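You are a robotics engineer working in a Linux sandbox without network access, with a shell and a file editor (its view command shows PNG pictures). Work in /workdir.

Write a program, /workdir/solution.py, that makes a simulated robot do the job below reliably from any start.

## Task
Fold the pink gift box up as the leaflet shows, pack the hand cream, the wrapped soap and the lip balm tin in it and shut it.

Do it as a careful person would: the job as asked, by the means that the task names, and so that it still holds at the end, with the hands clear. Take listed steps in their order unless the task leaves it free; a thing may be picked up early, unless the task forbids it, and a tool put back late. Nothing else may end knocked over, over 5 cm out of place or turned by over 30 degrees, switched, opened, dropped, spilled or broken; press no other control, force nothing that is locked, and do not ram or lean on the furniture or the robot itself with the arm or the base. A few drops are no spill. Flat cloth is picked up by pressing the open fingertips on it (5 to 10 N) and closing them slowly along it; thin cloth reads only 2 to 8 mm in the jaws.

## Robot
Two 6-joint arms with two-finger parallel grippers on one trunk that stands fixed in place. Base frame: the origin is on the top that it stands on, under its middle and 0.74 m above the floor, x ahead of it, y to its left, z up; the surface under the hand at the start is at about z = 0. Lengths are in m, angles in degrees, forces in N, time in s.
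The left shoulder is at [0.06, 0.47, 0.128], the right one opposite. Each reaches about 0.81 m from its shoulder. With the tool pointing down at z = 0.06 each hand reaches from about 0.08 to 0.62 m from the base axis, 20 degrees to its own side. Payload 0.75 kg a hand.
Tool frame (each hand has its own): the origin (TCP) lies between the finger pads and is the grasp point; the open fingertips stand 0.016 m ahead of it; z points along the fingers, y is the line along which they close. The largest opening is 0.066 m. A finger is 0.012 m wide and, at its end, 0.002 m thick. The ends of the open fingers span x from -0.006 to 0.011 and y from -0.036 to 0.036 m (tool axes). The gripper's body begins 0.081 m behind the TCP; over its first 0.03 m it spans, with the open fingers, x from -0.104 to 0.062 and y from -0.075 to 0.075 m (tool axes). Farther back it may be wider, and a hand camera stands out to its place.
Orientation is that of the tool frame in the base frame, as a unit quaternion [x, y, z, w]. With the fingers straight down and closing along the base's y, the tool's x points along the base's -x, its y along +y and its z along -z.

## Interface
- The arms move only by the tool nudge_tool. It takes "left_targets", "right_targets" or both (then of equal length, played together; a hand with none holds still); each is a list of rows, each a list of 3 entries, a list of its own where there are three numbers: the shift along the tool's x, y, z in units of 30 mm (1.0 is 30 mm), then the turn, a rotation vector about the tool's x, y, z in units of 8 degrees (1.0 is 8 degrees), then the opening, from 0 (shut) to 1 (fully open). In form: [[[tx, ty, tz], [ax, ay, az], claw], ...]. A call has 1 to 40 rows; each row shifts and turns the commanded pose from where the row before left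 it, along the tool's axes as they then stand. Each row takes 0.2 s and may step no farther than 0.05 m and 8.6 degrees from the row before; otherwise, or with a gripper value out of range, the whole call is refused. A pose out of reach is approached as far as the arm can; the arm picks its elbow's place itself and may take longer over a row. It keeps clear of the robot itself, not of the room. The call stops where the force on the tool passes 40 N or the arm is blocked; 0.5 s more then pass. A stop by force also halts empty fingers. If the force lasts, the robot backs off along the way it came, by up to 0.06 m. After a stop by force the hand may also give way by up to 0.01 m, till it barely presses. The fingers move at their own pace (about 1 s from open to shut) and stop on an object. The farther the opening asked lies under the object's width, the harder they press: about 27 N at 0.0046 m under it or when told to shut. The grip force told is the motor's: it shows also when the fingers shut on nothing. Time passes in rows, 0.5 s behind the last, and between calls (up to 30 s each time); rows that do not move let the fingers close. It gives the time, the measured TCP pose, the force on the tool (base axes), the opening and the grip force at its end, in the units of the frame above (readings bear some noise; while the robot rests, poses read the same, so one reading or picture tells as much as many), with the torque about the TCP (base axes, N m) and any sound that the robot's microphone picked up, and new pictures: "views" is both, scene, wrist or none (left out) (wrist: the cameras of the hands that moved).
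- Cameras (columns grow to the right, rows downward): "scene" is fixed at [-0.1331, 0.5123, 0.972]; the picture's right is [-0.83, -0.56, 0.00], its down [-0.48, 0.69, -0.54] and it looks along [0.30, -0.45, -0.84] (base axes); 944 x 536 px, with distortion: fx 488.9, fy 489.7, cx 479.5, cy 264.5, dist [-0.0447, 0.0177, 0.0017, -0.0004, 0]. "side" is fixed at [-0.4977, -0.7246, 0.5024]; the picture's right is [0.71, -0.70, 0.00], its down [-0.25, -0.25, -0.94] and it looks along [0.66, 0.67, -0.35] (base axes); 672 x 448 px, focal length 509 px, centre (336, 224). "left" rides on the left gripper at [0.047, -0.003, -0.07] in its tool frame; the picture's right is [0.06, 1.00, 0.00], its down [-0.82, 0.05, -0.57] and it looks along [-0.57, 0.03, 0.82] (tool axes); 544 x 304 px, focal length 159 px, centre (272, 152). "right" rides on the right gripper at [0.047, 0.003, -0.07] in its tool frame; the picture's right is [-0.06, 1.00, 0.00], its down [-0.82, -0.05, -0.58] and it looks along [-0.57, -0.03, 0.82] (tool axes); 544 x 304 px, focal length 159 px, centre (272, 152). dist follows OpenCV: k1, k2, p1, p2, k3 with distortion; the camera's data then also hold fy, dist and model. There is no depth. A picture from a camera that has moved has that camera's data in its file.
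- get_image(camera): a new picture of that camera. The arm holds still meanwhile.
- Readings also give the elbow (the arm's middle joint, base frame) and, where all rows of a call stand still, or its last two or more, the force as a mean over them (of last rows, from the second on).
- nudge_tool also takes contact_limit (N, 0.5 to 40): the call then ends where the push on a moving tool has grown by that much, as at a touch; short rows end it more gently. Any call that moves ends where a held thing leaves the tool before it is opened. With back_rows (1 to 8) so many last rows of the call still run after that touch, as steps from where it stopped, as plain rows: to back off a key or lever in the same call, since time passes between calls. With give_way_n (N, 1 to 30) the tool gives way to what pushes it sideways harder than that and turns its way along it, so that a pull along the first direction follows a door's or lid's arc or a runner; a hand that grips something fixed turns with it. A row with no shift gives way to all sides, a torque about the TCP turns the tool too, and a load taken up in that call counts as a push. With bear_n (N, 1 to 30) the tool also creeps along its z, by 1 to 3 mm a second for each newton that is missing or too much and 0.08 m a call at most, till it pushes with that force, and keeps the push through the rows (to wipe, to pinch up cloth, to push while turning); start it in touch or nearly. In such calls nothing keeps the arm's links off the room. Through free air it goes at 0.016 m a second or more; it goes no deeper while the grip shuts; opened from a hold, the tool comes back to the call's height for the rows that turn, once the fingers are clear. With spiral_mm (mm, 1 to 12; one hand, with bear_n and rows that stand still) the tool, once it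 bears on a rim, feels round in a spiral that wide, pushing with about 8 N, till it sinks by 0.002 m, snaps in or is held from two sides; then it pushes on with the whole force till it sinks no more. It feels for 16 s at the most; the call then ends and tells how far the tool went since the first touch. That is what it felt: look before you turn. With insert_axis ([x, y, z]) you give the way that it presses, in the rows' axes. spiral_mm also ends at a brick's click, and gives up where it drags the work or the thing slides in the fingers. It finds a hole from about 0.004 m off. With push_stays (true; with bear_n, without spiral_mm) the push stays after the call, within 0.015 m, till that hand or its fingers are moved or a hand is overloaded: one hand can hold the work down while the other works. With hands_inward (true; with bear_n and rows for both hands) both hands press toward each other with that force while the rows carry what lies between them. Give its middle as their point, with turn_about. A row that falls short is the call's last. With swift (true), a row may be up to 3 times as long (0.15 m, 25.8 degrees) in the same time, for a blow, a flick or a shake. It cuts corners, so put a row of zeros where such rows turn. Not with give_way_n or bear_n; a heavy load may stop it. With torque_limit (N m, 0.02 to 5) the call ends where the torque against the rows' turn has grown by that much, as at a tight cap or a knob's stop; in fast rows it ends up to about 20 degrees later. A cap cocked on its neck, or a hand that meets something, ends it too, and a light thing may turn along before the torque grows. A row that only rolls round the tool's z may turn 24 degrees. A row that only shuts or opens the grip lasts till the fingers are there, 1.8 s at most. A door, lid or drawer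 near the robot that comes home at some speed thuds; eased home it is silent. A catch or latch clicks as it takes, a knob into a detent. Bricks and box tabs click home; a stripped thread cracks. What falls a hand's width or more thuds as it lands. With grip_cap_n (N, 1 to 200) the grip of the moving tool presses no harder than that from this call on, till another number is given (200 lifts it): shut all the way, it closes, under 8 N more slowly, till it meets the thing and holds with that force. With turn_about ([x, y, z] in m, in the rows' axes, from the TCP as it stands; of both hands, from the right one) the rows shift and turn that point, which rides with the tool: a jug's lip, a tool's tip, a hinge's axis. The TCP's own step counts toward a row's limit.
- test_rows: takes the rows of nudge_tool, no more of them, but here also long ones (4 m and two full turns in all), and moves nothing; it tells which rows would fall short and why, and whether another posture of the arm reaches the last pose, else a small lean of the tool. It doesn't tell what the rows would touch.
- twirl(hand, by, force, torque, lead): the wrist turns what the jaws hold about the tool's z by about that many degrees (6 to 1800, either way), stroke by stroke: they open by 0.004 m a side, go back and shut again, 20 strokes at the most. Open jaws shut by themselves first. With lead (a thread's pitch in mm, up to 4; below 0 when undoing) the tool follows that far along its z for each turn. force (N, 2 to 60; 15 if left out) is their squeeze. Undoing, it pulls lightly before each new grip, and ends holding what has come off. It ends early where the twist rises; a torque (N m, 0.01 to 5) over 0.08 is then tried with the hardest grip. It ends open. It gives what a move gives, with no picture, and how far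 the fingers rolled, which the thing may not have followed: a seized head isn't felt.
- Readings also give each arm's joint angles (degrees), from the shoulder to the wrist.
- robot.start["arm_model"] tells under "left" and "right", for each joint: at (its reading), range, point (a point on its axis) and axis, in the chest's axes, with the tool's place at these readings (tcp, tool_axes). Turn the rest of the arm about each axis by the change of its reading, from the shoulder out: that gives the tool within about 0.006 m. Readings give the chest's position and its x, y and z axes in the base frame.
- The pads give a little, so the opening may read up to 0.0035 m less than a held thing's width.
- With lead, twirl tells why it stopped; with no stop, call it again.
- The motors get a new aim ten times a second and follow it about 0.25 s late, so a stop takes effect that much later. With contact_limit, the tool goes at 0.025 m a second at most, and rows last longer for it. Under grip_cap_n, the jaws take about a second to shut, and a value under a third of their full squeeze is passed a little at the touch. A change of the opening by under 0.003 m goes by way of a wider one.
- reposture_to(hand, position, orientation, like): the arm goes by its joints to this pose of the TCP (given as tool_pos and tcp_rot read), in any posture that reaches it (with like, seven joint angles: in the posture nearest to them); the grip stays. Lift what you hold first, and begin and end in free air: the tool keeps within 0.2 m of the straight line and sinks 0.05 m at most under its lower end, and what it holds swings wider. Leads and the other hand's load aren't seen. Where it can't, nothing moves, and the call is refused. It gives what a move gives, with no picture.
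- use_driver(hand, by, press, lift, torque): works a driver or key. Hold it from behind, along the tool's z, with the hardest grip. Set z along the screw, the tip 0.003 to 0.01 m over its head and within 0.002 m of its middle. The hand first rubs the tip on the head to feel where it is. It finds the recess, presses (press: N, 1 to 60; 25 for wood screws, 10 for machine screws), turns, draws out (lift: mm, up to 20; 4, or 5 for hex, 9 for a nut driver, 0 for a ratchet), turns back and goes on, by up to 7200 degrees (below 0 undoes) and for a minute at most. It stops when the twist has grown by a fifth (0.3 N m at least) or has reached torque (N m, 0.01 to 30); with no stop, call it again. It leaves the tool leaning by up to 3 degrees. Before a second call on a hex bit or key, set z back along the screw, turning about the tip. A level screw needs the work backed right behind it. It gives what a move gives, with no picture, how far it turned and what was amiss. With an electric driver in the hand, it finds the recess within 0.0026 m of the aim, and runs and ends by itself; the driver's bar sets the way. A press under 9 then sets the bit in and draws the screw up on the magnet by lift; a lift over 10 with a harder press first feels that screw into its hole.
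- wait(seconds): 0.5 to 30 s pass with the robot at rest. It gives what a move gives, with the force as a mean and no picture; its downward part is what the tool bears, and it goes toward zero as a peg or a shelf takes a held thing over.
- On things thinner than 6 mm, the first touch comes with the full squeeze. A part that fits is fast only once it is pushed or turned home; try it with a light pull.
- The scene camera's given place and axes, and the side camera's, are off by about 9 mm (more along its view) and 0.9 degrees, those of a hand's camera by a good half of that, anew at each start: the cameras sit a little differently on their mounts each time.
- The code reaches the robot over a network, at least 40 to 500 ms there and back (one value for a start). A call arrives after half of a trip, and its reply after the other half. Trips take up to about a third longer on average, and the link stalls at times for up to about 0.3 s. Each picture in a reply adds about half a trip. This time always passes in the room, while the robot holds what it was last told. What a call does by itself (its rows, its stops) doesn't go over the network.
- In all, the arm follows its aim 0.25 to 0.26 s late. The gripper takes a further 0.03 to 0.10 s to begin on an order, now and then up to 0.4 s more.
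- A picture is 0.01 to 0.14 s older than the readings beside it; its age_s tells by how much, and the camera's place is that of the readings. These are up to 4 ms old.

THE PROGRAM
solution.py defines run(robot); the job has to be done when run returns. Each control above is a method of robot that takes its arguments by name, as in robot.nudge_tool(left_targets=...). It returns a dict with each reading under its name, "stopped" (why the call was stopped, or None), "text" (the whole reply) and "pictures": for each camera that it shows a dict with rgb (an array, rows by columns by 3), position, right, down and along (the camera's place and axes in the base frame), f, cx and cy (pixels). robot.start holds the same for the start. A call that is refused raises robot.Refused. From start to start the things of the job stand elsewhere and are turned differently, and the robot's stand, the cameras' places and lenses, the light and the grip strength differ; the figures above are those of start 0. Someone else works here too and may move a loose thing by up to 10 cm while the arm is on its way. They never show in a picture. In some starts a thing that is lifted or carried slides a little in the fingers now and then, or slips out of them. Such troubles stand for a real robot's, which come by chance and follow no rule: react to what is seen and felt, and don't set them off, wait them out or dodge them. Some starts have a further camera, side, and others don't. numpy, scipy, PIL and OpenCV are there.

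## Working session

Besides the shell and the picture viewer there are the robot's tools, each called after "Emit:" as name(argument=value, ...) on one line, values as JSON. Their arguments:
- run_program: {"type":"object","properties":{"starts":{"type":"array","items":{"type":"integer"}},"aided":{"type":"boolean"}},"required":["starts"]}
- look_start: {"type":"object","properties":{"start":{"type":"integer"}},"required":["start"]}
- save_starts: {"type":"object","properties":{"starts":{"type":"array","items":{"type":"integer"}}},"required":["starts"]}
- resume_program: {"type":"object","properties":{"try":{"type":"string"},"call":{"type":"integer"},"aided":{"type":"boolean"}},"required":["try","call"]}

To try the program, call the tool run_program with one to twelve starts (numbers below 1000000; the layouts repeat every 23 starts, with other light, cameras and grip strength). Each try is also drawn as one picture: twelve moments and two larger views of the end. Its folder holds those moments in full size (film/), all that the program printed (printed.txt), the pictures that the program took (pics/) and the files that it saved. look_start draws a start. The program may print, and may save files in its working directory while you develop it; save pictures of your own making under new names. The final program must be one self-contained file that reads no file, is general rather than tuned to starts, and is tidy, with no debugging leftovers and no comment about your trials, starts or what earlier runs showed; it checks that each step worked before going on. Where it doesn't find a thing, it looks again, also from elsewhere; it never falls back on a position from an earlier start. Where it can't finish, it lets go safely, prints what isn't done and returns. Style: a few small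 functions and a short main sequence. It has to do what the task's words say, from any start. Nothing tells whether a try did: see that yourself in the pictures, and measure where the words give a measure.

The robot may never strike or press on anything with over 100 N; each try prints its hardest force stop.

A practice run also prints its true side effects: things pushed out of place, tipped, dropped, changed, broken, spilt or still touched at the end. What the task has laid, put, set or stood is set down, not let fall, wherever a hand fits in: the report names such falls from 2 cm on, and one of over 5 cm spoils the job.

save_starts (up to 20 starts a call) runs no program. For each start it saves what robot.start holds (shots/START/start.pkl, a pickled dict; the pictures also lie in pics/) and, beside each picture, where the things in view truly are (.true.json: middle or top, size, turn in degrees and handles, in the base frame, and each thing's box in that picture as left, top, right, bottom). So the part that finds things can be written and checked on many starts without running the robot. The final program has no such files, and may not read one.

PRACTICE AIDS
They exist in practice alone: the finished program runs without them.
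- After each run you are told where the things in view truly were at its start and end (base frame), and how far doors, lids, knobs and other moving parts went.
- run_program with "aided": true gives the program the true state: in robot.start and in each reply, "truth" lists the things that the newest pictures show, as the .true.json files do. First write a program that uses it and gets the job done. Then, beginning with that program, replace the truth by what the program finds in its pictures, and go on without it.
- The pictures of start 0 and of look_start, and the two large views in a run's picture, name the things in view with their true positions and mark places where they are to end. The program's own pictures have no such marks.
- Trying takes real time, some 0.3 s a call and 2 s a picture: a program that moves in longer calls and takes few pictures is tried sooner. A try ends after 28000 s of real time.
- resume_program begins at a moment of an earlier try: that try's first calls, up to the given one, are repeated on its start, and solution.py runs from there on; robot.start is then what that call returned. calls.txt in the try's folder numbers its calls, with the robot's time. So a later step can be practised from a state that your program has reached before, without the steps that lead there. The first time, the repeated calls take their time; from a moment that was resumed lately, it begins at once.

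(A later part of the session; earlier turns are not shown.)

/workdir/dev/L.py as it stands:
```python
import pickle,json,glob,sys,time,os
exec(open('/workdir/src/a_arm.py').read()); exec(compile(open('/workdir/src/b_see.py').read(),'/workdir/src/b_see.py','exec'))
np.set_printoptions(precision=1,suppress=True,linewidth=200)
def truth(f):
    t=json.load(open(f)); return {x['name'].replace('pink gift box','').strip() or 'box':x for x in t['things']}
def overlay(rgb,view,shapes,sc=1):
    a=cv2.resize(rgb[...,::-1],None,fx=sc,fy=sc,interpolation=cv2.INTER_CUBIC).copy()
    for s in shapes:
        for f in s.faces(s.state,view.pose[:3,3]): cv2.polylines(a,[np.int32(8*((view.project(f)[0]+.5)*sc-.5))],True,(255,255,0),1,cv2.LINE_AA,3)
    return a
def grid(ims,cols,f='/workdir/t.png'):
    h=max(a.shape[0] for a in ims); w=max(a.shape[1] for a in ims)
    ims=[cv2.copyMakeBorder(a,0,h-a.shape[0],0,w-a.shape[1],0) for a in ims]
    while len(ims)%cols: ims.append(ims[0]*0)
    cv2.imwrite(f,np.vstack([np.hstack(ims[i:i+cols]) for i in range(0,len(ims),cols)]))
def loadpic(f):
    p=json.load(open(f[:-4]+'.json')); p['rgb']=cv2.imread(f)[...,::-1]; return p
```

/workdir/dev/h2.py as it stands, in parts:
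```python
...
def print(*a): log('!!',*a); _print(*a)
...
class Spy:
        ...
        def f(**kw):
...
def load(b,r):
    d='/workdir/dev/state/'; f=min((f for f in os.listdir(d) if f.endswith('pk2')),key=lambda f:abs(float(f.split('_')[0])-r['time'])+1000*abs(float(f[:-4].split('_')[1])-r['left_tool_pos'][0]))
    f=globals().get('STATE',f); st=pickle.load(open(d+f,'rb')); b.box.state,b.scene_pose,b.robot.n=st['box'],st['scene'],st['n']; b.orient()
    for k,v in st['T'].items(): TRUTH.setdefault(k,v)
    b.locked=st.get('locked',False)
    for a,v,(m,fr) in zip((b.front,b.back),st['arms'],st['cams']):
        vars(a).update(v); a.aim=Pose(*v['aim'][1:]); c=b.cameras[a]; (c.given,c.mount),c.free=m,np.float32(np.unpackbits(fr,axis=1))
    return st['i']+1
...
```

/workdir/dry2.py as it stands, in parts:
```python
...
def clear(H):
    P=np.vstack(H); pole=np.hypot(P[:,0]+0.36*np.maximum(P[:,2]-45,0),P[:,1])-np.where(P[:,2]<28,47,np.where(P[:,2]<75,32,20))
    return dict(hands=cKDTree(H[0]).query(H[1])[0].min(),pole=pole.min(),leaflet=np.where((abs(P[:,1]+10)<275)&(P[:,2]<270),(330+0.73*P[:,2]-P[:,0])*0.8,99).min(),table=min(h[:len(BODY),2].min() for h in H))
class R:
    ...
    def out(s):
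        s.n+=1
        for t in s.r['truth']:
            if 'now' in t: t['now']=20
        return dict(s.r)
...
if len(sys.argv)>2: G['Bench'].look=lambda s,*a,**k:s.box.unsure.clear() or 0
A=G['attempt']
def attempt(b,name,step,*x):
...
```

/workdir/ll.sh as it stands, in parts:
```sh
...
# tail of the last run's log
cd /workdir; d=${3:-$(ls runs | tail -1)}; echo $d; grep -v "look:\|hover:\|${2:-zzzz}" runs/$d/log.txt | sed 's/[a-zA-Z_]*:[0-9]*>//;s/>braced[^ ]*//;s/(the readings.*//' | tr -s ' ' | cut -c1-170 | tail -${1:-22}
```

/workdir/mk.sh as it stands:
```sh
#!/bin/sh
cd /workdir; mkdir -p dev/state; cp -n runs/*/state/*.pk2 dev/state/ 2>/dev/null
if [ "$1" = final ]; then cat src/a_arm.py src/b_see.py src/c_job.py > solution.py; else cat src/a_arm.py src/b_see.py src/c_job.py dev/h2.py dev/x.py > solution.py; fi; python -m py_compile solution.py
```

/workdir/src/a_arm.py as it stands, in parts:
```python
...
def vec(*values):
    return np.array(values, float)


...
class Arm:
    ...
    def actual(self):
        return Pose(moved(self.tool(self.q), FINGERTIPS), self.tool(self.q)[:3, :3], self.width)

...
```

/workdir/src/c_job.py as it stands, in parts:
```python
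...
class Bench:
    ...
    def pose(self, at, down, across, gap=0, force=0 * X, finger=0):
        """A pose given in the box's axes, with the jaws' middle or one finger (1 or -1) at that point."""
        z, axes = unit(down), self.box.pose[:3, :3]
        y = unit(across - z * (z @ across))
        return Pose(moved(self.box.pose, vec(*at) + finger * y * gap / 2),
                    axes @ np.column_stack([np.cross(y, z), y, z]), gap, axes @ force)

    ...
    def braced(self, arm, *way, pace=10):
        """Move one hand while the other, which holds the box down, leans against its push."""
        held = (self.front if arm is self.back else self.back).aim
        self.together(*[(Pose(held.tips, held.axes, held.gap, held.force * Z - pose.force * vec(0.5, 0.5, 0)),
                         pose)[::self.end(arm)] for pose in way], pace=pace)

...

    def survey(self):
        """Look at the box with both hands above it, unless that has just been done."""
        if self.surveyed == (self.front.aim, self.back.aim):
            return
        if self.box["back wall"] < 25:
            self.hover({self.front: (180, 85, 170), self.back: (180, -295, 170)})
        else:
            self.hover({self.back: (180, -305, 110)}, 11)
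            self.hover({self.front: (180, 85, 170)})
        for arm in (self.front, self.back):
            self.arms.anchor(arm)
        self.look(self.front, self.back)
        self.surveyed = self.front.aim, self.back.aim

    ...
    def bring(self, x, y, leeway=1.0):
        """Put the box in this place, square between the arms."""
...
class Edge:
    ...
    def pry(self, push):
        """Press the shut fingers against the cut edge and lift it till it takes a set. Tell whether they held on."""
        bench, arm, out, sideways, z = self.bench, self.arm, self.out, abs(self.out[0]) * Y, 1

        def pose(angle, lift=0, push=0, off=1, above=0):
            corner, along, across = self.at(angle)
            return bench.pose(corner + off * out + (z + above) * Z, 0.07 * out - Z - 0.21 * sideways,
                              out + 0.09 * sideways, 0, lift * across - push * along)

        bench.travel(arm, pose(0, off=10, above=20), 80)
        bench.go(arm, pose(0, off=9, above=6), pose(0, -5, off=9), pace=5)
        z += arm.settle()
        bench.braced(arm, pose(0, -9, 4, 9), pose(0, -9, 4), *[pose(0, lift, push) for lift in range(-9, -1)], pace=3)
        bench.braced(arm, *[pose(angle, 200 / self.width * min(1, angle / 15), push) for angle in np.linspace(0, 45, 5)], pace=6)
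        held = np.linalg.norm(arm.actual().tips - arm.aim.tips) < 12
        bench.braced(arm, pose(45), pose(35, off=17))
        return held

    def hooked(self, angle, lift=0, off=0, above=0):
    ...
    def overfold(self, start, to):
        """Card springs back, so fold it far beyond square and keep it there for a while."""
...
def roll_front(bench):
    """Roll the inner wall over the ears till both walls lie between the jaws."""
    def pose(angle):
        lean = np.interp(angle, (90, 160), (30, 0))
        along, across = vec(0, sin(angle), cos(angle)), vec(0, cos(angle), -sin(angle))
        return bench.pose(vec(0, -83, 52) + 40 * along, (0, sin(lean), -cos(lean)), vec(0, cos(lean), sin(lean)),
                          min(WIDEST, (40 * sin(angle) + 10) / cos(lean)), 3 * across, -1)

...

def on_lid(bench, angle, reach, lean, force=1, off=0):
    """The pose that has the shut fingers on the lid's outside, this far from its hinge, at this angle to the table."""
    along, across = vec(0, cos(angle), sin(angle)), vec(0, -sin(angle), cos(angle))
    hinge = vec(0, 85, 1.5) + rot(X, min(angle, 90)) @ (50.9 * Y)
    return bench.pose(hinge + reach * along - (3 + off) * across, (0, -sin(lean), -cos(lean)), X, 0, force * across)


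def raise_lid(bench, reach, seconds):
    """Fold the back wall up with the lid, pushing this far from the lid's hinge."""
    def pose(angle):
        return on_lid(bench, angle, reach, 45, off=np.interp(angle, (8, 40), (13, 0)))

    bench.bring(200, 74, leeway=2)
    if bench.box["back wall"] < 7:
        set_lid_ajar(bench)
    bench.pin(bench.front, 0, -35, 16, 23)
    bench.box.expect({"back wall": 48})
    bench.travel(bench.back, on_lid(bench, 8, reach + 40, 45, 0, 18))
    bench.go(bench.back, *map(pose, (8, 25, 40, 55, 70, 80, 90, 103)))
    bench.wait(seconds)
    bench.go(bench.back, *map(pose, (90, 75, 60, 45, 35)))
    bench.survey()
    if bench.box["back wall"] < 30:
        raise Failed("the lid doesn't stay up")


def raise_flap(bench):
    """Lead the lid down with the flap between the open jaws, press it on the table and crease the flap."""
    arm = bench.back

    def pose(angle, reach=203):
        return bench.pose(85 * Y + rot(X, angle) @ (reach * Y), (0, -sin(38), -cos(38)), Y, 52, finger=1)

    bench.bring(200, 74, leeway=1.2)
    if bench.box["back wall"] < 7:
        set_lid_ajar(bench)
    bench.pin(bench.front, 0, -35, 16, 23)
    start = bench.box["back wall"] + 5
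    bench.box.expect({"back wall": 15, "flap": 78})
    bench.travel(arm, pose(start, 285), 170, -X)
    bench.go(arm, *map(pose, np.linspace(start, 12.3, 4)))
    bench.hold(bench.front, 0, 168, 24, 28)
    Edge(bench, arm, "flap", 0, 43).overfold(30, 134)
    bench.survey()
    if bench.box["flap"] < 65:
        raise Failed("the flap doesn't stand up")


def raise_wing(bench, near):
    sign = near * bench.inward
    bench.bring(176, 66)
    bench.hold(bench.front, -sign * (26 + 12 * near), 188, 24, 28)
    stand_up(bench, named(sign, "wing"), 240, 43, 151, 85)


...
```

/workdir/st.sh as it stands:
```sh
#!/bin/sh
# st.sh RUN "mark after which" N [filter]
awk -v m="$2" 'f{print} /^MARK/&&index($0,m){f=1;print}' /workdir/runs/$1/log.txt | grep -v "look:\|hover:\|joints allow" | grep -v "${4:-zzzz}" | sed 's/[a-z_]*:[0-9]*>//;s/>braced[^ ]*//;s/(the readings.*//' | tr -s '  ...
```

```bash
cd /workdir && c(){ sed 's/[a-zA-Z_]*:[0-9]*>//;s/>braced[^ ]*//;s/(the readings.*//' | tr -s ' ' | cut -c1-${1:-200}; }; grep -H "leaflet\[" runs/092_*/log.txt runs/087_*/log.txt runs/085_*/log.txt | cut -c1-260; echo; grep -B8 -A2 "out of reach" runs/092_start122/log.txt | c 330; echo; W=170 ./st.sh 092_start118 "front ears" 40 "anchor\|travel"
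```

```text
runs/092_start121/log.txt:  . 232 raise_wing:1124>stand_up:932><genexpr>:932>pry:898>travel:714   B[-130  240   21] e[-0.   1.7  0.9] w0.0 f[-1  0  2]  leaflet[469, 39, 133, -101, 0]
runs/092_start121/log.txt:  . 411 park:739>hover:723   F[-137 -340  200] e[-0.2 -0.2  1.1] w65.9 f[-2  0 -2] B[-139  320  200] e[-0.1  1.  -0.1] w66.0 f[ 3  1 -2]  leaflet[474, 41, 133, -100, 0]

 . 183 set_lid_ajar:1067>survey:773>look:758 right 
 look 183 2 err [ 0.5 -1.3 0.3] BW 12/12 RS 93/89
 . 184 pin:778>hold:728>travel:714 F[ 0 -35 25] e[-0.2 -1. 0.9] w0.0 f[0 0 2] 
 . 185 pin:778>hold:729 F[ 0 -35 5] e[-0.6 1.5 2.8] w0.0 f[-2 9 21] IW=96
 . 186 pin:779>look:758 scene 
 . 187 pin:779>look:758 right 
 look 187 1 err [ 1.6 -3.4 0.1] RS 93/89
 . 188 travel:714 B[ 0 359 19] e[-1.2 0.9 6. ] w0.0 f[0 0 2] WT=84
 > 188 right hand out of reach, approached as far as the arm can: row 14 (row 14: the arm would meet the robot's body; short by 0.006 m and 0.0 degrees)
!! Trying to fold up the back wall: a pose was out of reach
 . 189 back_off:829 F[ 1 -37 8] e[-0.2 -0.5 -0.6] w8.8 f[-3 7 20] box[194, 73, 2, -179, 0]
 . 190 back_off:830 F[ 1 -63 68] e[ 3.4 -10.5 -14.3] w10.2 f[ 0 -1 -2] box[190, 84, 2, -178, 0]

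MARK turn in the front ears call 122 t 343.8 real 667
 . 124 pin:778>hold:729 B[ 0 50 6] e[ 2. -2. 2.4] w0.0 f[-1 -3 23] box[207, -46, 1, 179, 0]
 look 126 1 err [-2.2 -1.8 0.4] RS 95/89
 . 128 roll_front:1018>raise_front:998>pry:899 F[ 0 -205 1] e[-1.8 -1.7 0.8] w0.2 f[ 1 -2 18] 
 . 129 roll_front:1018>raise_front:998>pry:901 F[ 0 -197 2] e[1.1 2.9 2.8] w0.2 f[ 3 -16 -1] B[ 0 51 6] e[ 1.9 -0.8 2.3] w0.0 f[ 1 10 19] 
 . 130 roll_front:1018>raise_front:998>pry:902 F[ 0 -167 79] e[ 3.4 6.2 -1.3] w0.2 f[ 1 -5 -1] B[ 0 51 6] e[ 1.5 -1.6 2.4] w0.0 f[ 1 -3 14] 
 . 131 roll_front:1018>raise_front:998>pry:904 F[ 0 -195 64] e[0. 1.7 1.3] w0.2 f[-1 4 0] B[ 0 51 6] e[ 1.4 -0.5 2.3] w0.0 f[ 1 -6 23] box[208, -48, 1, 179, 0]
 . 132 roll_front:1018>raise_front:999 F[ 0 -212 0] e[0.5 2. 1.9] w0.2 f[0 0 2] 
 . 133 roll_front:1018>raise_front:1002 F[ 0 -92 92] e[ 1. -0.4 1.9] w0.2 f[ 1 -2 2] 
 . 134 roll_front:1019 F[ 0 -69 52] e[ 0.5 -1.3 -2.3] w54.5 f[-1 1 2] 
 . 135 roll_front:1020 F[ 0 -83 13] e[-0.3 -4.2 -1.3] w20.8 f[ 1 -4 0] 
 . 136 pinch_front:1028 F[ 0 -85 7] e[-0.7 0.5 0.8] w24.9 f[0 0 1] 
 . 137 pinch_front:1029 F[ 0 -85 16] e[ 0.5 -1.7 -0.1] w7.5 f[ 0 0 -3] 
 . 138 pinch_front:1031 F[ 0 -85 15] e[ 2.4 -6.7 -10.1] w7.7 f[-1 4 16] 
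 . 139 pinch_front:1031 F[ 0 -85 15] e[ 2.4 -6.8 -10.1] w7.8 f[-2 5 14] 
 . 140 pinch_front:1031 F[ 0 -85 15] e[ 2.4 -6.8 -10.1] w7.8 f[-2 4 14] 
 . 141 pinch_front:1031 F[ 0 -85 15] e[ 2.6 -6.8 -10.1] w7.8 f[-2 4 14] 
 . 142 pinch_front:1031 F[ 0 -85 15] e[ 2.6 -6.8 -10.1] w7.8 f[-2 5 14] 
 . 143 pinch_front:1031 F[ 0 -85 15] e[ 2.6 -6.8 -10.1] w7.8 f[-3 4 13] 
 . 144 pinch_front:1031 F[ 0 -85 15] e[ 2.6 -6.8 -10.1] w7.8 f[-3 4 14] 
 . 145 pinch_front:1031 F[ 0 -85 15] e[ 2.7 -6.8 -10.1] w7.8 f[-2 3 14] 
 . 146 pinch_front:1031 F[ 0 -85 15] e[ 2.7 -6.8 -10.1] w7.8 f[-2 5 14] 
 . 147 pinch_front:1031 F[ 0 -85 15] e[ 2.7 -6.8 -10.1] w7.8 f[-2 4 14] 
 . 148 pinch_front:1031 F[ 0 -85 15] e[ 2.7 -6.8 -10. ] w7.8 f[-2 4 14] 
 . 149 pinch_front:1031 F[ 0 -85 15] e[ 2.7 -6.8 -10. ] w7.8 f[-2 4 14] 
 . 150 pinch_front:1031 F[ 0 -85 15] e[ 2.8 -6.8 -10. ] w7.8 f[-2 4 14] 
 . 151 pinch_front:1031 F[ 0 -85 15] e[ 2.8 -6.8 -10. ] w7.8 f[-2 4 13] 
 . 152 pinch_front:1031 F[ 0 -85 15] e[ 2.8 -6.7 -10. ] w7.8 f[-2 5 14] 
 . 153 pinch_front:1033 F[ 0 -85 80] e[2. 0.1 0.7] w30.1 f[ 0 0 -2] 
 . 155 hold:729 F[ 0 -83 55] e[ 3.5 -14.9 -22.6] w0.0 f[0 0 1] 
 . 156 lock_front:1048 box[208, -50, 1, 179, 0]
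!! Trying to lock the front wall: the tabs don't click home
 . 157 back_off:829 F[ 0 -83 55] e[-1.2 -0.6 1.8] w10.0 f[ 0 1 -2] 
 . 158 back_off:830 F[ 0 -94 115] e[ 1. -1.1 -1.4] w10.0 f[ 1 0 -2] 
 . 160 back_off:829 B[ 0 51 6] e[-2.6 -2.2 6.1] w9.9 f[ 0 1 -1] LBE=94 LS=86
 . 161 back_off:830 B[ 0 93 66] e[-0.3 1.3 -0.4] w9.9 f[-1 -2 -1] LBE=92
 look 168 2 err [-1.3 -2.4 0.2] FW -3/0 WT 1/0 IW 4/0 RS 95/88
 . 170 pin:778>hold:729 B[ 0 50 6] e[ 0.6 -0.6 2.3] w0.0 f[-1 0 21] box[208, -48, 1, 179, 0]
 look 172 1 err [-1.8 -1.1 0.2] FW -3/-0 RS 95/88
 . 174 roll_front:1018>raise_front:998>pry:899 F[ 0 -205 1] e[-0.5 -0.1 0.9] w0.0 f[ 0 0 11] 
```

```bash
cd /workdir && grep -n "F 43/79" -B4 runs/092_start125/log.txt | cut -c1-120 | head -8; ls runs/092_start125/pics | grep png | tr '\n' ' ' | cut -c700-1300; cat dev/prystat.py; cat mont.py; grep -n "^ *21[0-9]\|^ *22[0-9]" runs/092_start125/calls.txt | cut -c1-100 | head -5
```

```text
246-  . 218 raise_flap:1115>survey:772>anchor:221   
247-  . 219 raise_flap:1115>survey:773>look:758 scene  
248-  . 220 raise_flap:1115>survey:773>look:758 left  
249-  . 221 raise_flap:1115>survey:773>look:758 right  
250:  look 221 2 err [ 3.9 -4.1  1.4] BW 14/16 F 43/79 RS 95/89
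--
260-  . 230 raise_flap:1105>bring:814>survey:772>anchor:221   
261-  . 231 raise_flap:1105>bring:814>survey:773>look:758 scene  
5_left.png 197_scene.png 198_left.png 199_right.png 207_scene.png 208_left.png 209_right.png 220_scene.png 221_left.png 222_right.png 225_scene.png 226_right.png 237_scene.png 238_left.png 239_right.png 242_scene.png 243_right.png 255_scene.png 256_left.png 257_right.png 267_scene.png 268_left.png 269_right.png 275_scene.png 276_left.png 277_right.png 280_scene.png 281_right.png 293_scene.png 294_left.png 295_right.png 301_scene.png 302_left.png 303_right.png 320_scene.png 321_left.png 322_right.png 339_scene.png 340_left.png 341_right.png 347_scene.png 348_left.png 349_right.png 352_scene.png 
import re,glob,sys,numpy as np
np.set_printoptions(precision=1,suppress=True,linewidth=200)
rows=[]
for d in sorted(sum((glob.glob('runs/%s_*'%p) for p in sys.argv[1].split(',')),[])):
    L=open(d+'/log.txt').read().split('\n'); mark=''; cur=[]; err=None; off=None
    for l in L:
        if l.startswith('MARK'): mark=l[5:].split(' call')[0]
        if l.startswith('offsets'): off=[float(v) for v in re.findall(r'\[(.*?)\]',l)[1].split()]
        if l.startswith('  look'): err=[float(v) for v in re.search(r'err \[(.*?)\]',l)[1].split()]
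        if 'stand_up' in l and 'pry' in l:
            m=re.search(r'B\[(.*?)\] e\[(.*?)\] w\S+ f\[(.*?)\]',l)
            if not m: continue
            v=[np.array([float(x) for x in g.split()]) for g in m.groups()]
            if 'travel' in l: cur=[v]; continue
            cur.append(v)
            if len(cur)==4:
                s=np.sign(v[0][0]); kind={'find the box':'far side','fold up the far side':'near side','lock the front wall':'near wing','fold the near wing':'far wing'}.get(mark,mark)
                ang=re.search(r' [LR][SW]=(\d+)',l)
                rows.append((kind,d[5:].replace('_start',':'),s,cur[1][1][2],cur[1][2][2],cur[2][1]*[s,1,1],cur[2][2]*[s,1,1],v[1]*[s,1,1],v[2]*[s,1,1],int(ang[1]) if ang else 0,err[0]))
for kind in sys.argv[2].split(','):
    print(kind)
    for r in sorted((r for r in rows if r[0]==kind),key=lambda r:(r[7][0]<-8,r[1])): print(*[str(x).replace('. ',' ').replace('.]',']') for x in r[1:]])
for k in ('far side','near side','near wing','far wing'): print(k,sum(r[7][0]<-8 for r in rows if r[0]==k),'slips of',sum(r[0]==k for r in rows))
import sys,cv2,numpy as np,glob,os
# usage: mont.py cols scale files...
cols=int(sys.argv[1]); sc=float(sys.argv[2]); fs=sys.argv[3:]
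crop=os.environ.get('CROP')
ims=[]
for f in fs:
    a=cv2.imread(f)
    if crop:
        x0,y0,x1,y1=map(int,crop.split(',')); a=a[y0:y1,x0:x1]
    a=cv2.resize(a,None,fx=sc,fy=sc,interpolation=cv2.INTER_CUBIC if sc>1 else cv2.INTER_AREA)
    g=float(os.environ.get('GAMMA',0.75)); a=(255*(a/255.)**g).astype(np.uint8)
    cv2.putText(a,os.path.basename(f)[:-4],(3,14),0,0.5,(0,255,255),1); ims.append(a)
h=max(a.shape[0] for a in ims); w=max(a.shape[1] for a in ims)
ims=[cv2.copyMakeBorder(a,0,h-a.shape[0],0,w-a.shape[1],0) for a in ims]
while len(ims)%cols: ims.append(ims[0]*0)
cv2.imwrite('/workdir/t.png',np.vstack([np.hstack(ims[i:i+cols]) for i in range(0,len(ims),cols)]))
210:210 588.1 s nudge_tool
211:211 593.0 s nudge_tool
212:212 595.9 s nudge_tool
213:213 600.2 s nudge_tool
214:214 613.1 s wait
```

```bash
cd /workdir && python - <<'E'
import cv2,numpy as np
d='runs/092_start125/pics/'
s=cv2.imread(d+'237_scene.png')[150:454,250:794]
l=cv2.imread(d+'238_left.png');r=cv2.imread(d+'239_right.png')
s2=cv2.imread('runs/092_start121/pics/'+sorted(f for f in __import__('os').listdir('runs/092_start121/pics') if f.endswith('scene.png'))[-1])
s2=cv2.resize(s2,(544,304),interpolation=cv2.INTER_AREA)
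a=np.vstack([np.hstack([s,s2]),np.hstack([l,r])]);cv2.imwrite('t.png',(255*(a/255.)**.75).astype(np.uint8))
E
grep "raise_front:998>pry:90[12]\|raise_front:998>pry:899" runs/092_start118/log.txt | sed 's/.*pry//;s/>braced[^ ]*//' | tr -s ' ' | cut -c1-150;  for d in runs/092_start1{19,20,21,22,23,24,25} runs/087_start10{0,1,2}; do grep "raise_front:[0-9]*>pry" $d/log.txt | grep -v travel | sed 's/.*pry[^ ]* *//;s/ B\[.*\] / /;s/F\[[^]]*\] //;s/w[0-9.]* //' | tr -s ' ' | tr '\n' '|' | cut -c1-190; echo; done
```

```text
:899 F[ 0 -205 1] e[-1.8 -1.7 0.8] w0.2 f[ 1 -2 18] 
:901 F[ 0 -197 2] e[1.1 2.9 2.8] w0.2 f[ 3 -16 -1] B[ 0 51 6] e[ 1.9 -0.8 2.3] w0.0 f[ 1 10 19] 
:902 F[ 0 -167 79] e[ 3.4 6.2 -1.3] w0.2 f[ 1 -5 -1] B[ 0 51 6] e[ 1.5 -1.6 2.4] w0.0 f[ 1 -3 14] 
:899 F[ 0 -205 1] e[-0.5 -0.1 0.9] w0.0 f[ 0 0 11] 
:901 F[ 0 -197 2] e[1. 2.5 0.9] w0.0 f[ 3 -18 -2] B[-1 52 6] e[ 0.4 -0.2 2.4] w0.0 f[ 3 12 20] 
:902 F[ 0 -167 79] e[ 3.5 6.3 -2. ] w0.0 f[ 1 -3 0] B[-1 52 6] e[ 0.2 -0.5 2.6] w0.0 f[-1 -2 12] 
:899 F[ 0 -205 1] e[-1. -0.6 0.8] w0.2 f[ 0 -1 16] box[209, -50, 1, 179, 0]
:901 F[ 0 -197 2] e[1.5 2.4 1.7] w0.2 f[ 1 -16 -1] B[-1 51 6] e[1.3 0.4 2.4] w0.0 f[ 3 11 17] 
:902 F[ 0 -167 79] e[ 4.2 4.8 -2.4] w0.2 f[ 1 -3 0] B[-1 51 6] e[ 1.2 -0.6 2.7] w0.0 f[ 0 -2 12] 
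:899 F[ 0 -205 1] e[ 0.5 -0.2 0.8] w0.0 f[ 2 -2 12] 
:901 F[ 0 -197 2] e[0.3 2. 1.6] w0.0 f[ 2 -17 -1] B[-1 52 6] e[-0.1 -0.2 2.3] w0.0 f[ 2 11 19] 
:902 F[ 0 -167 79] e[ 1.1 3.8 -2.3] w0.0 f[ 3 -8 0] B[-1 52 6] e[-0.2 -0.5 2.5] w0.0 f[-1 3 15] FW=34 IW=11 WT=12
e[-0.5 -2.5 0.7] f[ 1 -2 16] |e[-0.9 2.1 1.9] f[ 0 -15 0] box[206, -52, 2, 179, 0]|e[ 1.4 5.1 -1.5] f[ 0 -5 2] FW=34 IW=11 WT=12|e[-0.3 0.2 0.7] f[-1 3 0] FW=11 IW=-0 WT=-0|

e[ 0.2 -0.6 1.4] f[ 0 -1 12] |e[0.2 1.9 0.9] f[ 2 -17 -1] |e[ 3.5 6.6 -1.2] f[ 2 -3 0] FW=5|e[-0.3 0.7 0.1] f[0 4 0] |

e[-0.6 -0.6 0.6] f[ 0 -1 18] |e[0.8 1.5 0.6] f[ 1 -17 -2] box[204, -50, 2, -180, 0]|e[ 1.9 3.8 -2.7] f[ 1 -7 1] FW=32 IW=13 WT=14|e[-1.7 1. 1.8] f[-1 3 0] FW=9 IW=-0 WT=-1|

e[-0.1 -1.4 1.3] f[ 2 -1 16] box[196, -52, 1, 178, 0]|e[0. 2.1 1.2] f[ 0 -16 -1] |e[ 1.5 4.6 -1.6] f[ 1 -6 0] FW=34 IW=11 WT=13|e[ 1.1 -0.4 0.1] f[-1 3 0] FW=10 IW=-0 WT=-0|

e[-0.8 -1.5 1.3] f[ 0 -2 12] |e[0.1 1.6 1.6] f[ 2 -18 -1] box[201, -52, 2, 179, 0]|e[ 1.6 3.9 -1.8] f[ 1 -6 0] FW=34 IW=11 WT=12|e[0.3 0.2 0.4] f[-1 4 -1] FW=10 IW=-0 WT=-0|

e[ 0.4 -1. 0.5] f[ 1 0 17] |e[0.8 1.4 1.3] f[ 2 -18 -1] |e[ 1.7 4.6 -1.5] f[ 0 -6 1] FW=34 IW=12 WT=13|e[-0.4 1.3 -0. ] f[-2 3 1] FW=10 IW=-0 WT=-1|

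e[-0.7 -1.1 1.7] f[ 1 -1 17] |e[-0. 0.1 0.5] f[ 1 -19 -1] |e[ 1.1 5.2 -1.2] f[ 1 -6 1] FW=32 IW=13 WT=17|e[-0.4 0.8 0.7] f[-1 3 0] FW=9 IW=-0 WT=4|

e[-0.1 -1.3 0.9] f[ 1 -1 15] |e[-0.1 0.4 1.1] f[ 1 -19 -2] |e[ 1. 4.5 -2. ] f[ 0 -5 0] FW=31 IW=12 WT=19|e[-0.3 0.8 1.4] f[-2 2 0] FW=8 IW=-0 WT=5 box[204, -50, 1, 179, 0]|

e[ 0.4 -1.6 0.6] f[ 1 -1 15] |e[ 0.3 -0. 1. ] f[ 2 -18 -1] box[207, -45, 1, 180, 0]|e[ 1.5 4.2 -1.2] f[ 1 -6 0] FW=34 IW=12 WT=15|e[-1. 0.2 0.7] f[-1 4 0] FW=10 IW=-0 WT=2|

e[-0.6 -1.1 0.6] f[ 1 0 14] |e[ 0.1 -0.2 0.4] f[ 1 -19 -2] |e[ 1.8 4.9 -1.4] f[ 1 -5 1] FW=32 IW=12 WT=19|e[0.4 1. 0.7] f[-2 3 0] FW=8 IW=-0 WT=5|
```

View /workdir/t.png

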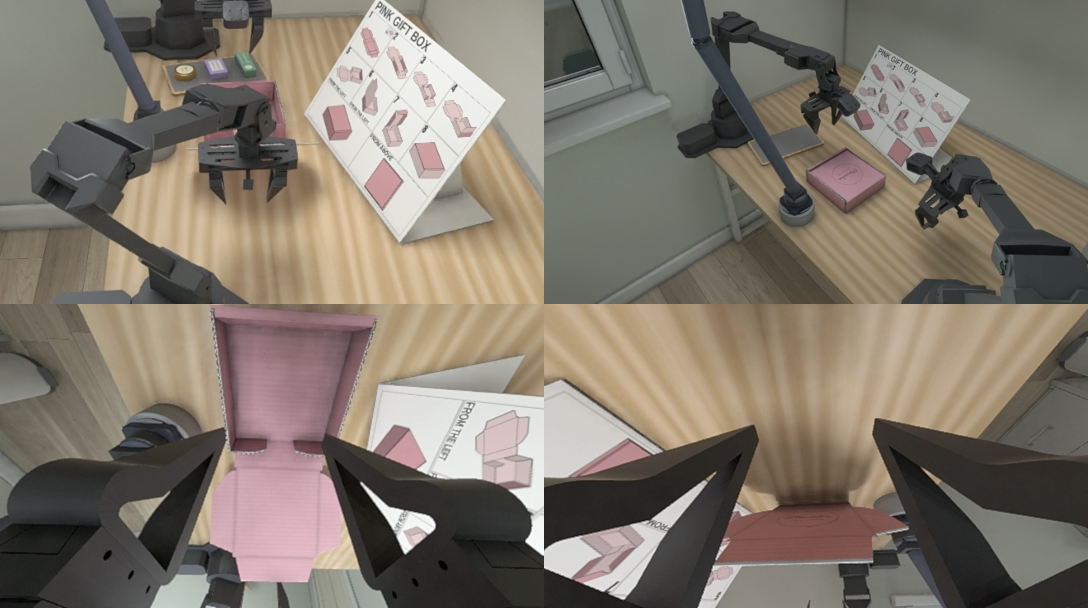

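```bash
cd /workdir && python - <<'E'
import cv2,numpy as np
d='runs/092_start125/pics/'
s=cv2.imread(d+'255_scene.png')[150:454,250:794]
l=cv2.imread(d+'256_left.png');r=cv2.imread(d+'257_right.png');r2=cv2.imread(d+'281_right.png')
a=np.vstack([np.hstack([s,r2]),np.hstack([l,r])]);cv2.imwrite('t.png',(255*(a/255.)**.75).astype(np.uint8))
E
ls dev/*.py | xargs grep -l "tr/" ; cat dev/t4.py | head -40
```

```text
dev/h2.py
from L import *
t=open('dry.py').read(); exec(t[t.index('from scipy.spatial import cKDTree'):t.index('class R')])
s=pickle.load(open('shots/18/start.pkl','rb'))
for off,c,yaw in (((-2.4,-0.7,0.4,4.4,1.7,0.4),(168,73),0),((-1.3,-0.5,0,1.9,2.5,2.5),(164,71),0.8)):
  a=Arm('right',s); a.offsets=vec(*off); z=vec(0,sin(35),-cos(35)); A=np.column_stack([np.cross(-X,z),-X,z])
  for f in (0,16,20,24):
    p,ax=a.command(Pose((c[0]-35,c[1]+45,6),A,0,-f*Z)); H=hand(p/1000,Rotation.from_matrix(ax),0); print(f,p,p+ax@FINGERTIPS,clear([H,H+500])['pole'])
```

View /workdir/t.png

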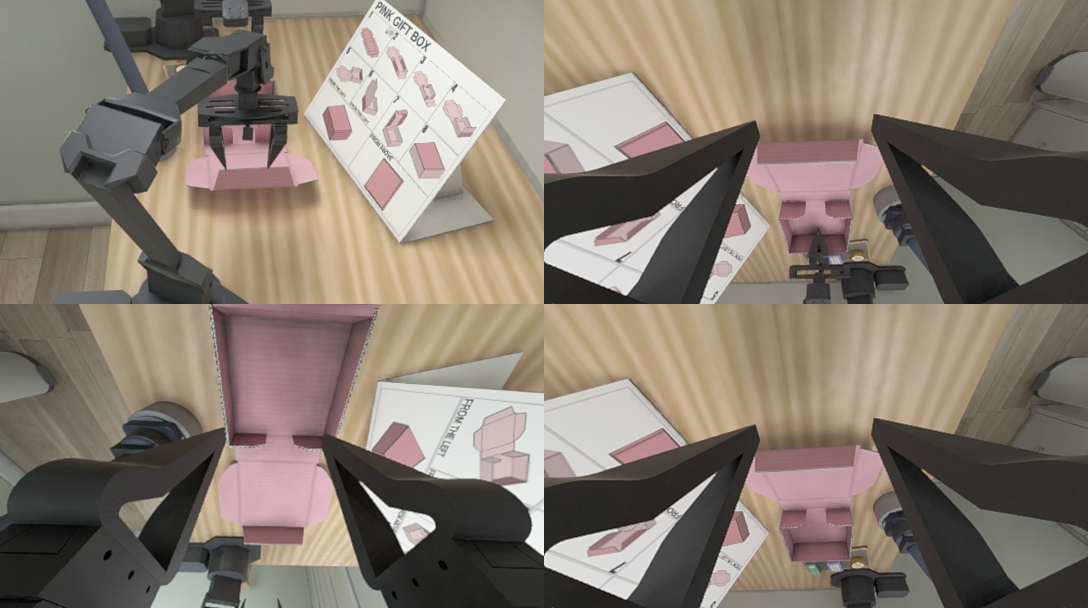

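```bash
cd /workdir && python - <<'E'
import pickle,glob,os
for r in ('092_start121','092_start124'):
    o=[]
    for f in sorted(glob.glob(f'runs/{r}/tr/*.pkl'),key=lambda f:int(os.path.basename(f)[:-4])):
        d=pickle.load(open(f,'rb'))
        t=[t for t in d.get('truth',[]) if 'leaflet' in t['name']]
        if t:
            v=(t[0]['centre'][:2],t[0]['yaw'])
            if not o or o[-1][2]!=v: o.append([os.path.basename(f)[:-4],0,v])
            o[-1][1]=os.path.basename(f)[:-4]; sz=t[0]['size']
    print(r,o,sz)
E
grep -n "MARK" runs/092_start121/log.txt | cut -c1-60 | tr '\n' ' '; grep -o "^  \. [0-9]* [a-z_]*\|box\[[^]]*\]" runs/092_start121/log.txt | grep -B1 "^box" | grep -v "^--" | paste - - | head -24 | tr -s ' \t' ' ' | tr '\n' ';'
```

```text
092_start121 [['3', '3', ([0.465, 0.039], -102.0)]] [0.42, 0.193, 0.265]
092_start124 [['3', '12', ([0.449, -0.055], -94.0)]] [0.42, 0.193, 0.265]
24:MARK find the box call 22 t 30.3 real 53 64:MARK fold up the far side call 57 t 114.8 real 222 97:MARK fold up the near side call 86 t 189.9 real 367 118:MARK turn in the back ears call 104 t 255.9 real 503 139:MARK turn in the front ears call 122 t 323.3 real 641 163:MARK lock the front wall call 143 t 402.8 real 827 212:MARK fold up the back wall call 186 t 510.9 real 1032 232:MARK fold the flap call 203 t 566.1 real 1120 261:MARK fold the near wing call 229 t 641.1 real 1232 281:MARK fold the far wing call 247 t 695.3 real 1293 309:MARK stand the lid up again call 271 t 768.6 real 1380 352:MARK pack the hand cream call 309 t 840.0 real 1452 414:MARK pack the soap call 362 t 922.7 real 1541 446:MARK pack the lip balm call 390 t 968.3 real 1609 468:MARK shut the box call 410 t 1059.6 real 1764 470:MARK take the hands away call 411 t 1066.2 real 1770  . 31 raise_side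 box[166, -69, 2, -179, 0]; . 44 raise_side box[166, -67, 2, -179, 0]; . 60 raise_side box[198, -50, 2, 180, 0]; . 74 raise_side box[197, -48, 1, -180, 0]; . 96 turn_ears box[200, -48, 2, -179, 0]; . 114 turn_ears box[202, -48, 2, -179, 0]; . 129 lock_front box[204, -50, 2, -180, 0]; . 134 lock_front box[204, -52, 1, -180, 0]; . 151 raise_lid box[200, 73, 2, -180, 0]; . 162 raise_lid box[200, 52, 57, -179, 40]; . 164 raise_lid box[198, 70, 20, -179, 12]; . 165 raise_lid box[198, 72, 2, -179, 0]; . 176 raise_lid box[198, 74, 2, -179, 0]; . 191 raise_flap box[197, 76, 2, -179, 0]; . 194 raise_flap box[197, 75, 23, -179, 14]; . 195 raise_flap box[196, 79, 23, -179, 14]; . 198 raise_flap box[196, 82, 2, -179, 0]; . 205 raise_wing box[181, 71, 2, -179, 0]; . 212 raise_wing box[181, 71, 10, -179, 5]; . 213 raise_wing box[181, 68, 27, -179, 17]; . 218 raise_wing box[180, 70, 27, -178, 17]; . 224 raise_wing box[179, 74, 2, -178, 0]; . 230 raise_wing box[179, 73, 11, -178, 6]; . 231 raise_wing box[179, 70, 28, -178, 17];
```

```bash
cd /workdir && python - <<'E'
import cv2,numpy as np,glob
fs=sorted(glob.glob('runs/092_start121/pics/*scene.png'))
g=lambda f:np.float32(cv2.imread(f,0))
a=g(fs[0]); T=a[85:135,580:690]; o=[]
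for f in fs:
    m=cv2.matchTemplate(cv2.resize(g(f)[75:145,570:700],None,fx=4,fy=4),cv2.resize(T,None,fx=4,fy=4),cv2.TM_CCOEFF_NORMED); _,v,_,p=cv2.minMaxLoc(m)
    o.append('%s:%.1f,%.1f'%(f[-13:-10],p[0]/4-10,p[1]/4-10) if v>0.8 else '-')
print(*o)
E
grep "scene" runs/092_start121/log.txt | awk '{print $2":"substr($3,1,10)}' | tr '\n' ' '
```

```text
000:0.0,0.0 003:0.0,0.0 027:0.0,0.0 032:0.0,0.0 044:0.0,0.0 050:0.0,0.0 071:0.5,-0.8 082:0.5,-0.8 088:0.5,-0.8 107:0.5,-0.8 112:0.5,-0.8 129:0.5,-0.8 134:0.5,-0.8 150:0.5,-0.8 155:0.5,-0.8 180:0.5,-0.8 190:0.5,-0.8 203:0.5,-0.8 208:0.5,-0.8 220:0.5,-0.8 225:0.5,-0.8 238:0.5,-0.8 246:0.5,-0.8 265:0.5,-0.8 284:0.8,-1.8 292:0.8,-1.8 297:0.8,-1.8 309:0.8,-1.8 319:0.8,-1.8 347:0.8,-1.8 373:0.8,-1.8 401:0.8,-1.8 429:0.8,-1.8 451:0.8,-1.8
3:take_beari 22:take_beari 26:raise_side 35:raise_side 40:raise_side 55:raise_side 64:raise_side 69:raise_side 84:raise_side 89:turn_ears: 102:turn_ears: 107:turn_ears: 120:turn_ears: 125:lock_front 147:raise_lid: 156:raise_lid: 168:raise_lid: 173:raise_lid: 184:raise_lid: 189:raise_flap 201:raise_flap 209:raise_wing 227:raise_wing 245:raise_wing 253:raise_lid: 258:raise_lid: 269:raise_lid: 279:pack:1173> 306:pack:1185> 332:pack:1173> 359:pack:1185> 387:pack:1185> 408:shut:1220> 
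```

```bash
cd /workdir && sed -e 's/leaflet=np.where((abs(P\[:,1\]+10)<275)&(P\[:,2\]<270),(330+0.73\*P\[:,2\]-P\[:,0\])\*0.8,99).min()/leaflet=np.where((abs((P[:,0]-465)*.208+(P[:,1]-39)*.978)<215)\&(P[:,2]<270),(-96.5+0.728*P[:,2]-((P[:,0]-465)*.978-(P[:,1]-39)*.208))*0.8,99).min()-25/' dry2.py > /tmp/dry3.py; python /tmp/dry3.py 6 fast | grep leaflet | cut -c1-170
```

```text
NEAR {'leaflet': -1} raise_side:316>stand_up:296><genexpr>:296>pry:262>travel:78
NEAR {'leaflet': -11} raise_side:316>stand_up:296><genexpr>:296>pry:263
NEAR {'leaflet': -11} raise_side:316>stand_up:296><genexpr>:296>pry:265>braced:74>together:69
NEAR {'leaflet': 3} raise_side:316>stand_up:296><genexpr>:296>pry:266>braced:74>together:69
NEAR {'leaflet': 3} back_off:193
NEAR {'leaflet': -4} raise_wing:488>stand_up:296><genexpr>:296>pry:263
NEAR {'leaflet': -4} raise_wing:488>stand_up:296><genexpr>:296>pry:265>braced:74>together:69
```

```bash
cd /workdir && for f in dry2.py /tmp/dry3.py; do sed -i "s/^A=G\['attempt'\]/_p=G['Edge'].pry; G['Edge'].pry=lambda s,p:_p(s,p) or True\nA=G['attempt']/" $f; done; python /tmp/dry3.py 6 fast | grep leaflet | cut -c1-170
```

```text
NEAR {'leaflet': -1} raise_side:316>stand_up:296><genexpr>:296>pry:262>travel:78
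NEAR {'leaflet': -11} raise_side:316>stand_up:296><genexpr>:296>pry:263
NEAR {'leaflet': -11} raise_side:316>stand_up:296><genexpr>:296>pry:265>braced:74>together:69
NEAR {'leaflet': 3} raise_side:316>stand_up:296><genexpr>:296>pry:266>braced:74>together:69
NEAR {'leaflet': -6} raise_side:316>stand_up:298>reach_behind:280>travel:78
NEAR {'leaflet': -17} raise_side:316>stand_up:298>reach_behind:281
NEAR {'leaflet': -6} raise_side:316>stand_up:299>overfold:286
NEAR {'leaflet': -9} raise_side:316>stand_up:299>overfold:289
NEAR {'leaflet': -4} raise_wing:488>stand_up:296><genexpr>:296>pry:263
NEAR {'leaflet': -4} raise_wing:488>stand_up:296><genexpr>:296>pry:265>braced:74>together:69
NEAR {'leaflet': -6} raise_wing:488>stand_up:298>reach_behind:280>travel:78
NEAR {'hands': 19, 'leaflet': -19} raise_wing:488>stand_up:298>reach_behind:281 [-56.  84. -78.] [-40.  61. -81.]
NEAR {'leaflet': -20} raise_wing:488>stand_up:299>overfold:286
NEAR {'leaflet': -23} raise_wing:488>stand_up:299>overfold:289
```

```bash
cd /workdir && PYTHONPATH=. python - <<'E'
from dev.ed import Ed
with Ed('src/c_job.py') as e:
    e.sub("bench.bring(176, 66)","bench.bring(171 + 5 * near, 66)")
    e.sub('''    def survey(self):
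        """Look at the box with both hands above it, unless that has just been done."""''','''    def survey(self, behind=295):
        """Look at the box with both hands above it, the back one this far behind, unless that has just been done."""''')
    e.sub("self.back: (180, -295, 170)})","self.back: (180, -behind, 170)})")
    e.sub('''overfold(30, 134)
    bench.survey()''','''overfold(30, 134)
    bench.survey(200)''')
    e.sub("def on_lid(bench, angle, reach, lean, force=1, off=0):","def on_lid(bench, angle, reach, lean, force=1, off=0, outward=0):")
    e.sub("hinge = vec(0, 85, 1.5) + rot","hinge = vec(-bench.inward * outward, 85, 1.5) + rot")
    e.sub('''    def pose(angle):
        return on_lid(bench, angle, reach, 45, off=np.interp(angle, (8, 40), (13, 0)))

    bench.bring(200, 74, leeway=2)''','''    def pose(angle):
        return on_lid(bench, angle, reach, 45, 1, np.interp(angle, (8, 40), (13, 0)), 25)

    bench.bring(200, 74, leeway=1.2)''')
    e.sub("on_lid(bench, 8, reach + 40, 45, 0, 18))","on_lid(bench, 8, reach + 38, 45, 0, 16, 25))")
    e.sub('''range(-9, -1)], pace=3)
        bench.braced(arm, *[pose(angle, 200 / self.width * min(1, angle / 15), push) for angle in np.linspace(0, 45, 5)], pace=6)
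''','''range(-9, -1)], pace=3)
        beyond = (arm.actual().tips - arm.aim.tips) @ bench.box.pose[:3, :3]
        self.pivot[1] += abs(out[1]) * np.clip(beyond[1], 0, 3)
        bench.braced(arm, *[pose(angle, 200 / self.width * min(1, angle / 15), push) for angle in np.linspace(0, 45, 5)],
                     pace=6)
''')
E
python dry2.py 8 fast | cut -c1-170 | grep -v "'hands': \(1[789]\|20\)"; python dry2.py 3 fast cmd | cut -c1-170;  python dry2.py 8 fast cmd | cut -c1-170; ./mk.sh; grep MARK runs/092_start118/log.txt | head -5; ls runs/092_start118/state | grep ^343; grep MARK runs/092_start125/log.txt | head -8 | tail -3; ls runs/092_start125/state | grep "^[45]"; python - <<'E'
import json
for s in range(23):
    T={t['name']:t for t in json.load(open(f'/workdir/shots/{s}/pics/000_scene.true.json'))['things']}
    print(s,'M' if abs(T['pink gift box']['yaw'])<90 else '-',end='; ')
E
```

```text
NEAR {'hands': 16} raise_wing:491>stand_up:301>reach_behind:284 [-53.  83. -79.] [-40.  61. -81.]
The box is folded, packed and shut.
dry ok 287 calls 659 s
NEAR {'pole': 20} raise_side:316>pin:142>hold:93
NEAR {'pole': 20} raise_side:319>stand_up:299><genexpr>:299>pry:262>travel:78
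NEAR {'pole': 20} raise_side:319>stand_up:299><genexpr>:299>pry:263
NEAR {'pole': 20} raise_side:319>stand_up:299><genexpr>:299>pry:271>braced:74>together:69
NEAR {'pole': 20} raise_side:319>stand_up:301>reach_behind:283>travel:78
NEAR {'pole': 20} raise_side:319>stand_up:301>reach_behind:284
NEAR {'pole': 20} raise_side:319>stand_up:302>overfold:289
NEAR {'pole': 20} raise_side:319>stand_up:302>overfold:292
NEAR {'pole': 20} turn_ears:348>turn_ear:335
The box is folded, packed and shut.
dry ok 287 calls 659 s
NEAR {'pole': 20} raise_side:316>pin:142>hold:93
NEAR {'pole': 20} raise_side:319>stand_up:299><genexpr>:299>pry:262>travel:78
NEAR {'pole': 20} raise_side:319>stand_up:299><genexpr>:299>pry:263
NEAR {'pole': 20} raise_side:319>stand_up:299><genexpr>:299>pry:271>braced:74>together:69
NEAR {'pole': 20} raise_side:319>stand_up:301>reach_behind:283>travel:78
NEAR {'pole': 20} raise_side:319>stand_up:301>reach_behind:284
NEAR {'pole': 20} raise_side:319>stand_up:302>overfold:289
NEAR {'pole': 20} raise_side:319>stand_up:302>overfold:292
NEAR {'pole': 20} turn_ears:348>turn_ear:335
The box is folded, packed and shut.
dry ok 287 calls 658 s
MARK find the box call 22 t 33.5 real 58
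MARK fold up the far side call 57 t 125.1 real 238
MARK fold up the near side call 86 t 205.3 real 391
MARK turn in the back ears call 104 t 274.6 real 513
MARK turn in the front ears call 122 t 343.8 real 667
343.8_0.1743.pk2
MARK lock the front wall call 161 t 455.8 real 933
MARK fold up the back wall call 204 t 568.5 real 1120
MARK fold the flap call 258 t 715.1 real 1316
455.8_0.1964.pk2
568.5_0.1755.pk2
0 -; 1 -; 2 -; 3 -; 4 -; 5 -; 6 -; 7 -; 8 -; 9 -; 10 -; 11 M; 12 M; 13 -; 14 -; 15 -; 16 -; 17 -; 18 M; 19 -; 20 -; 21 -; 22 -; 
```

```bash
cd /workdir && python dry2.py 11 fast | cut -c1-170 | grep -v "'hands': \(1[789]\|20\)"; cat dev/x.py; ./mk.sh
```

```text
The box is folded, packed and shut.
dry ok 288 calls 665 s
```

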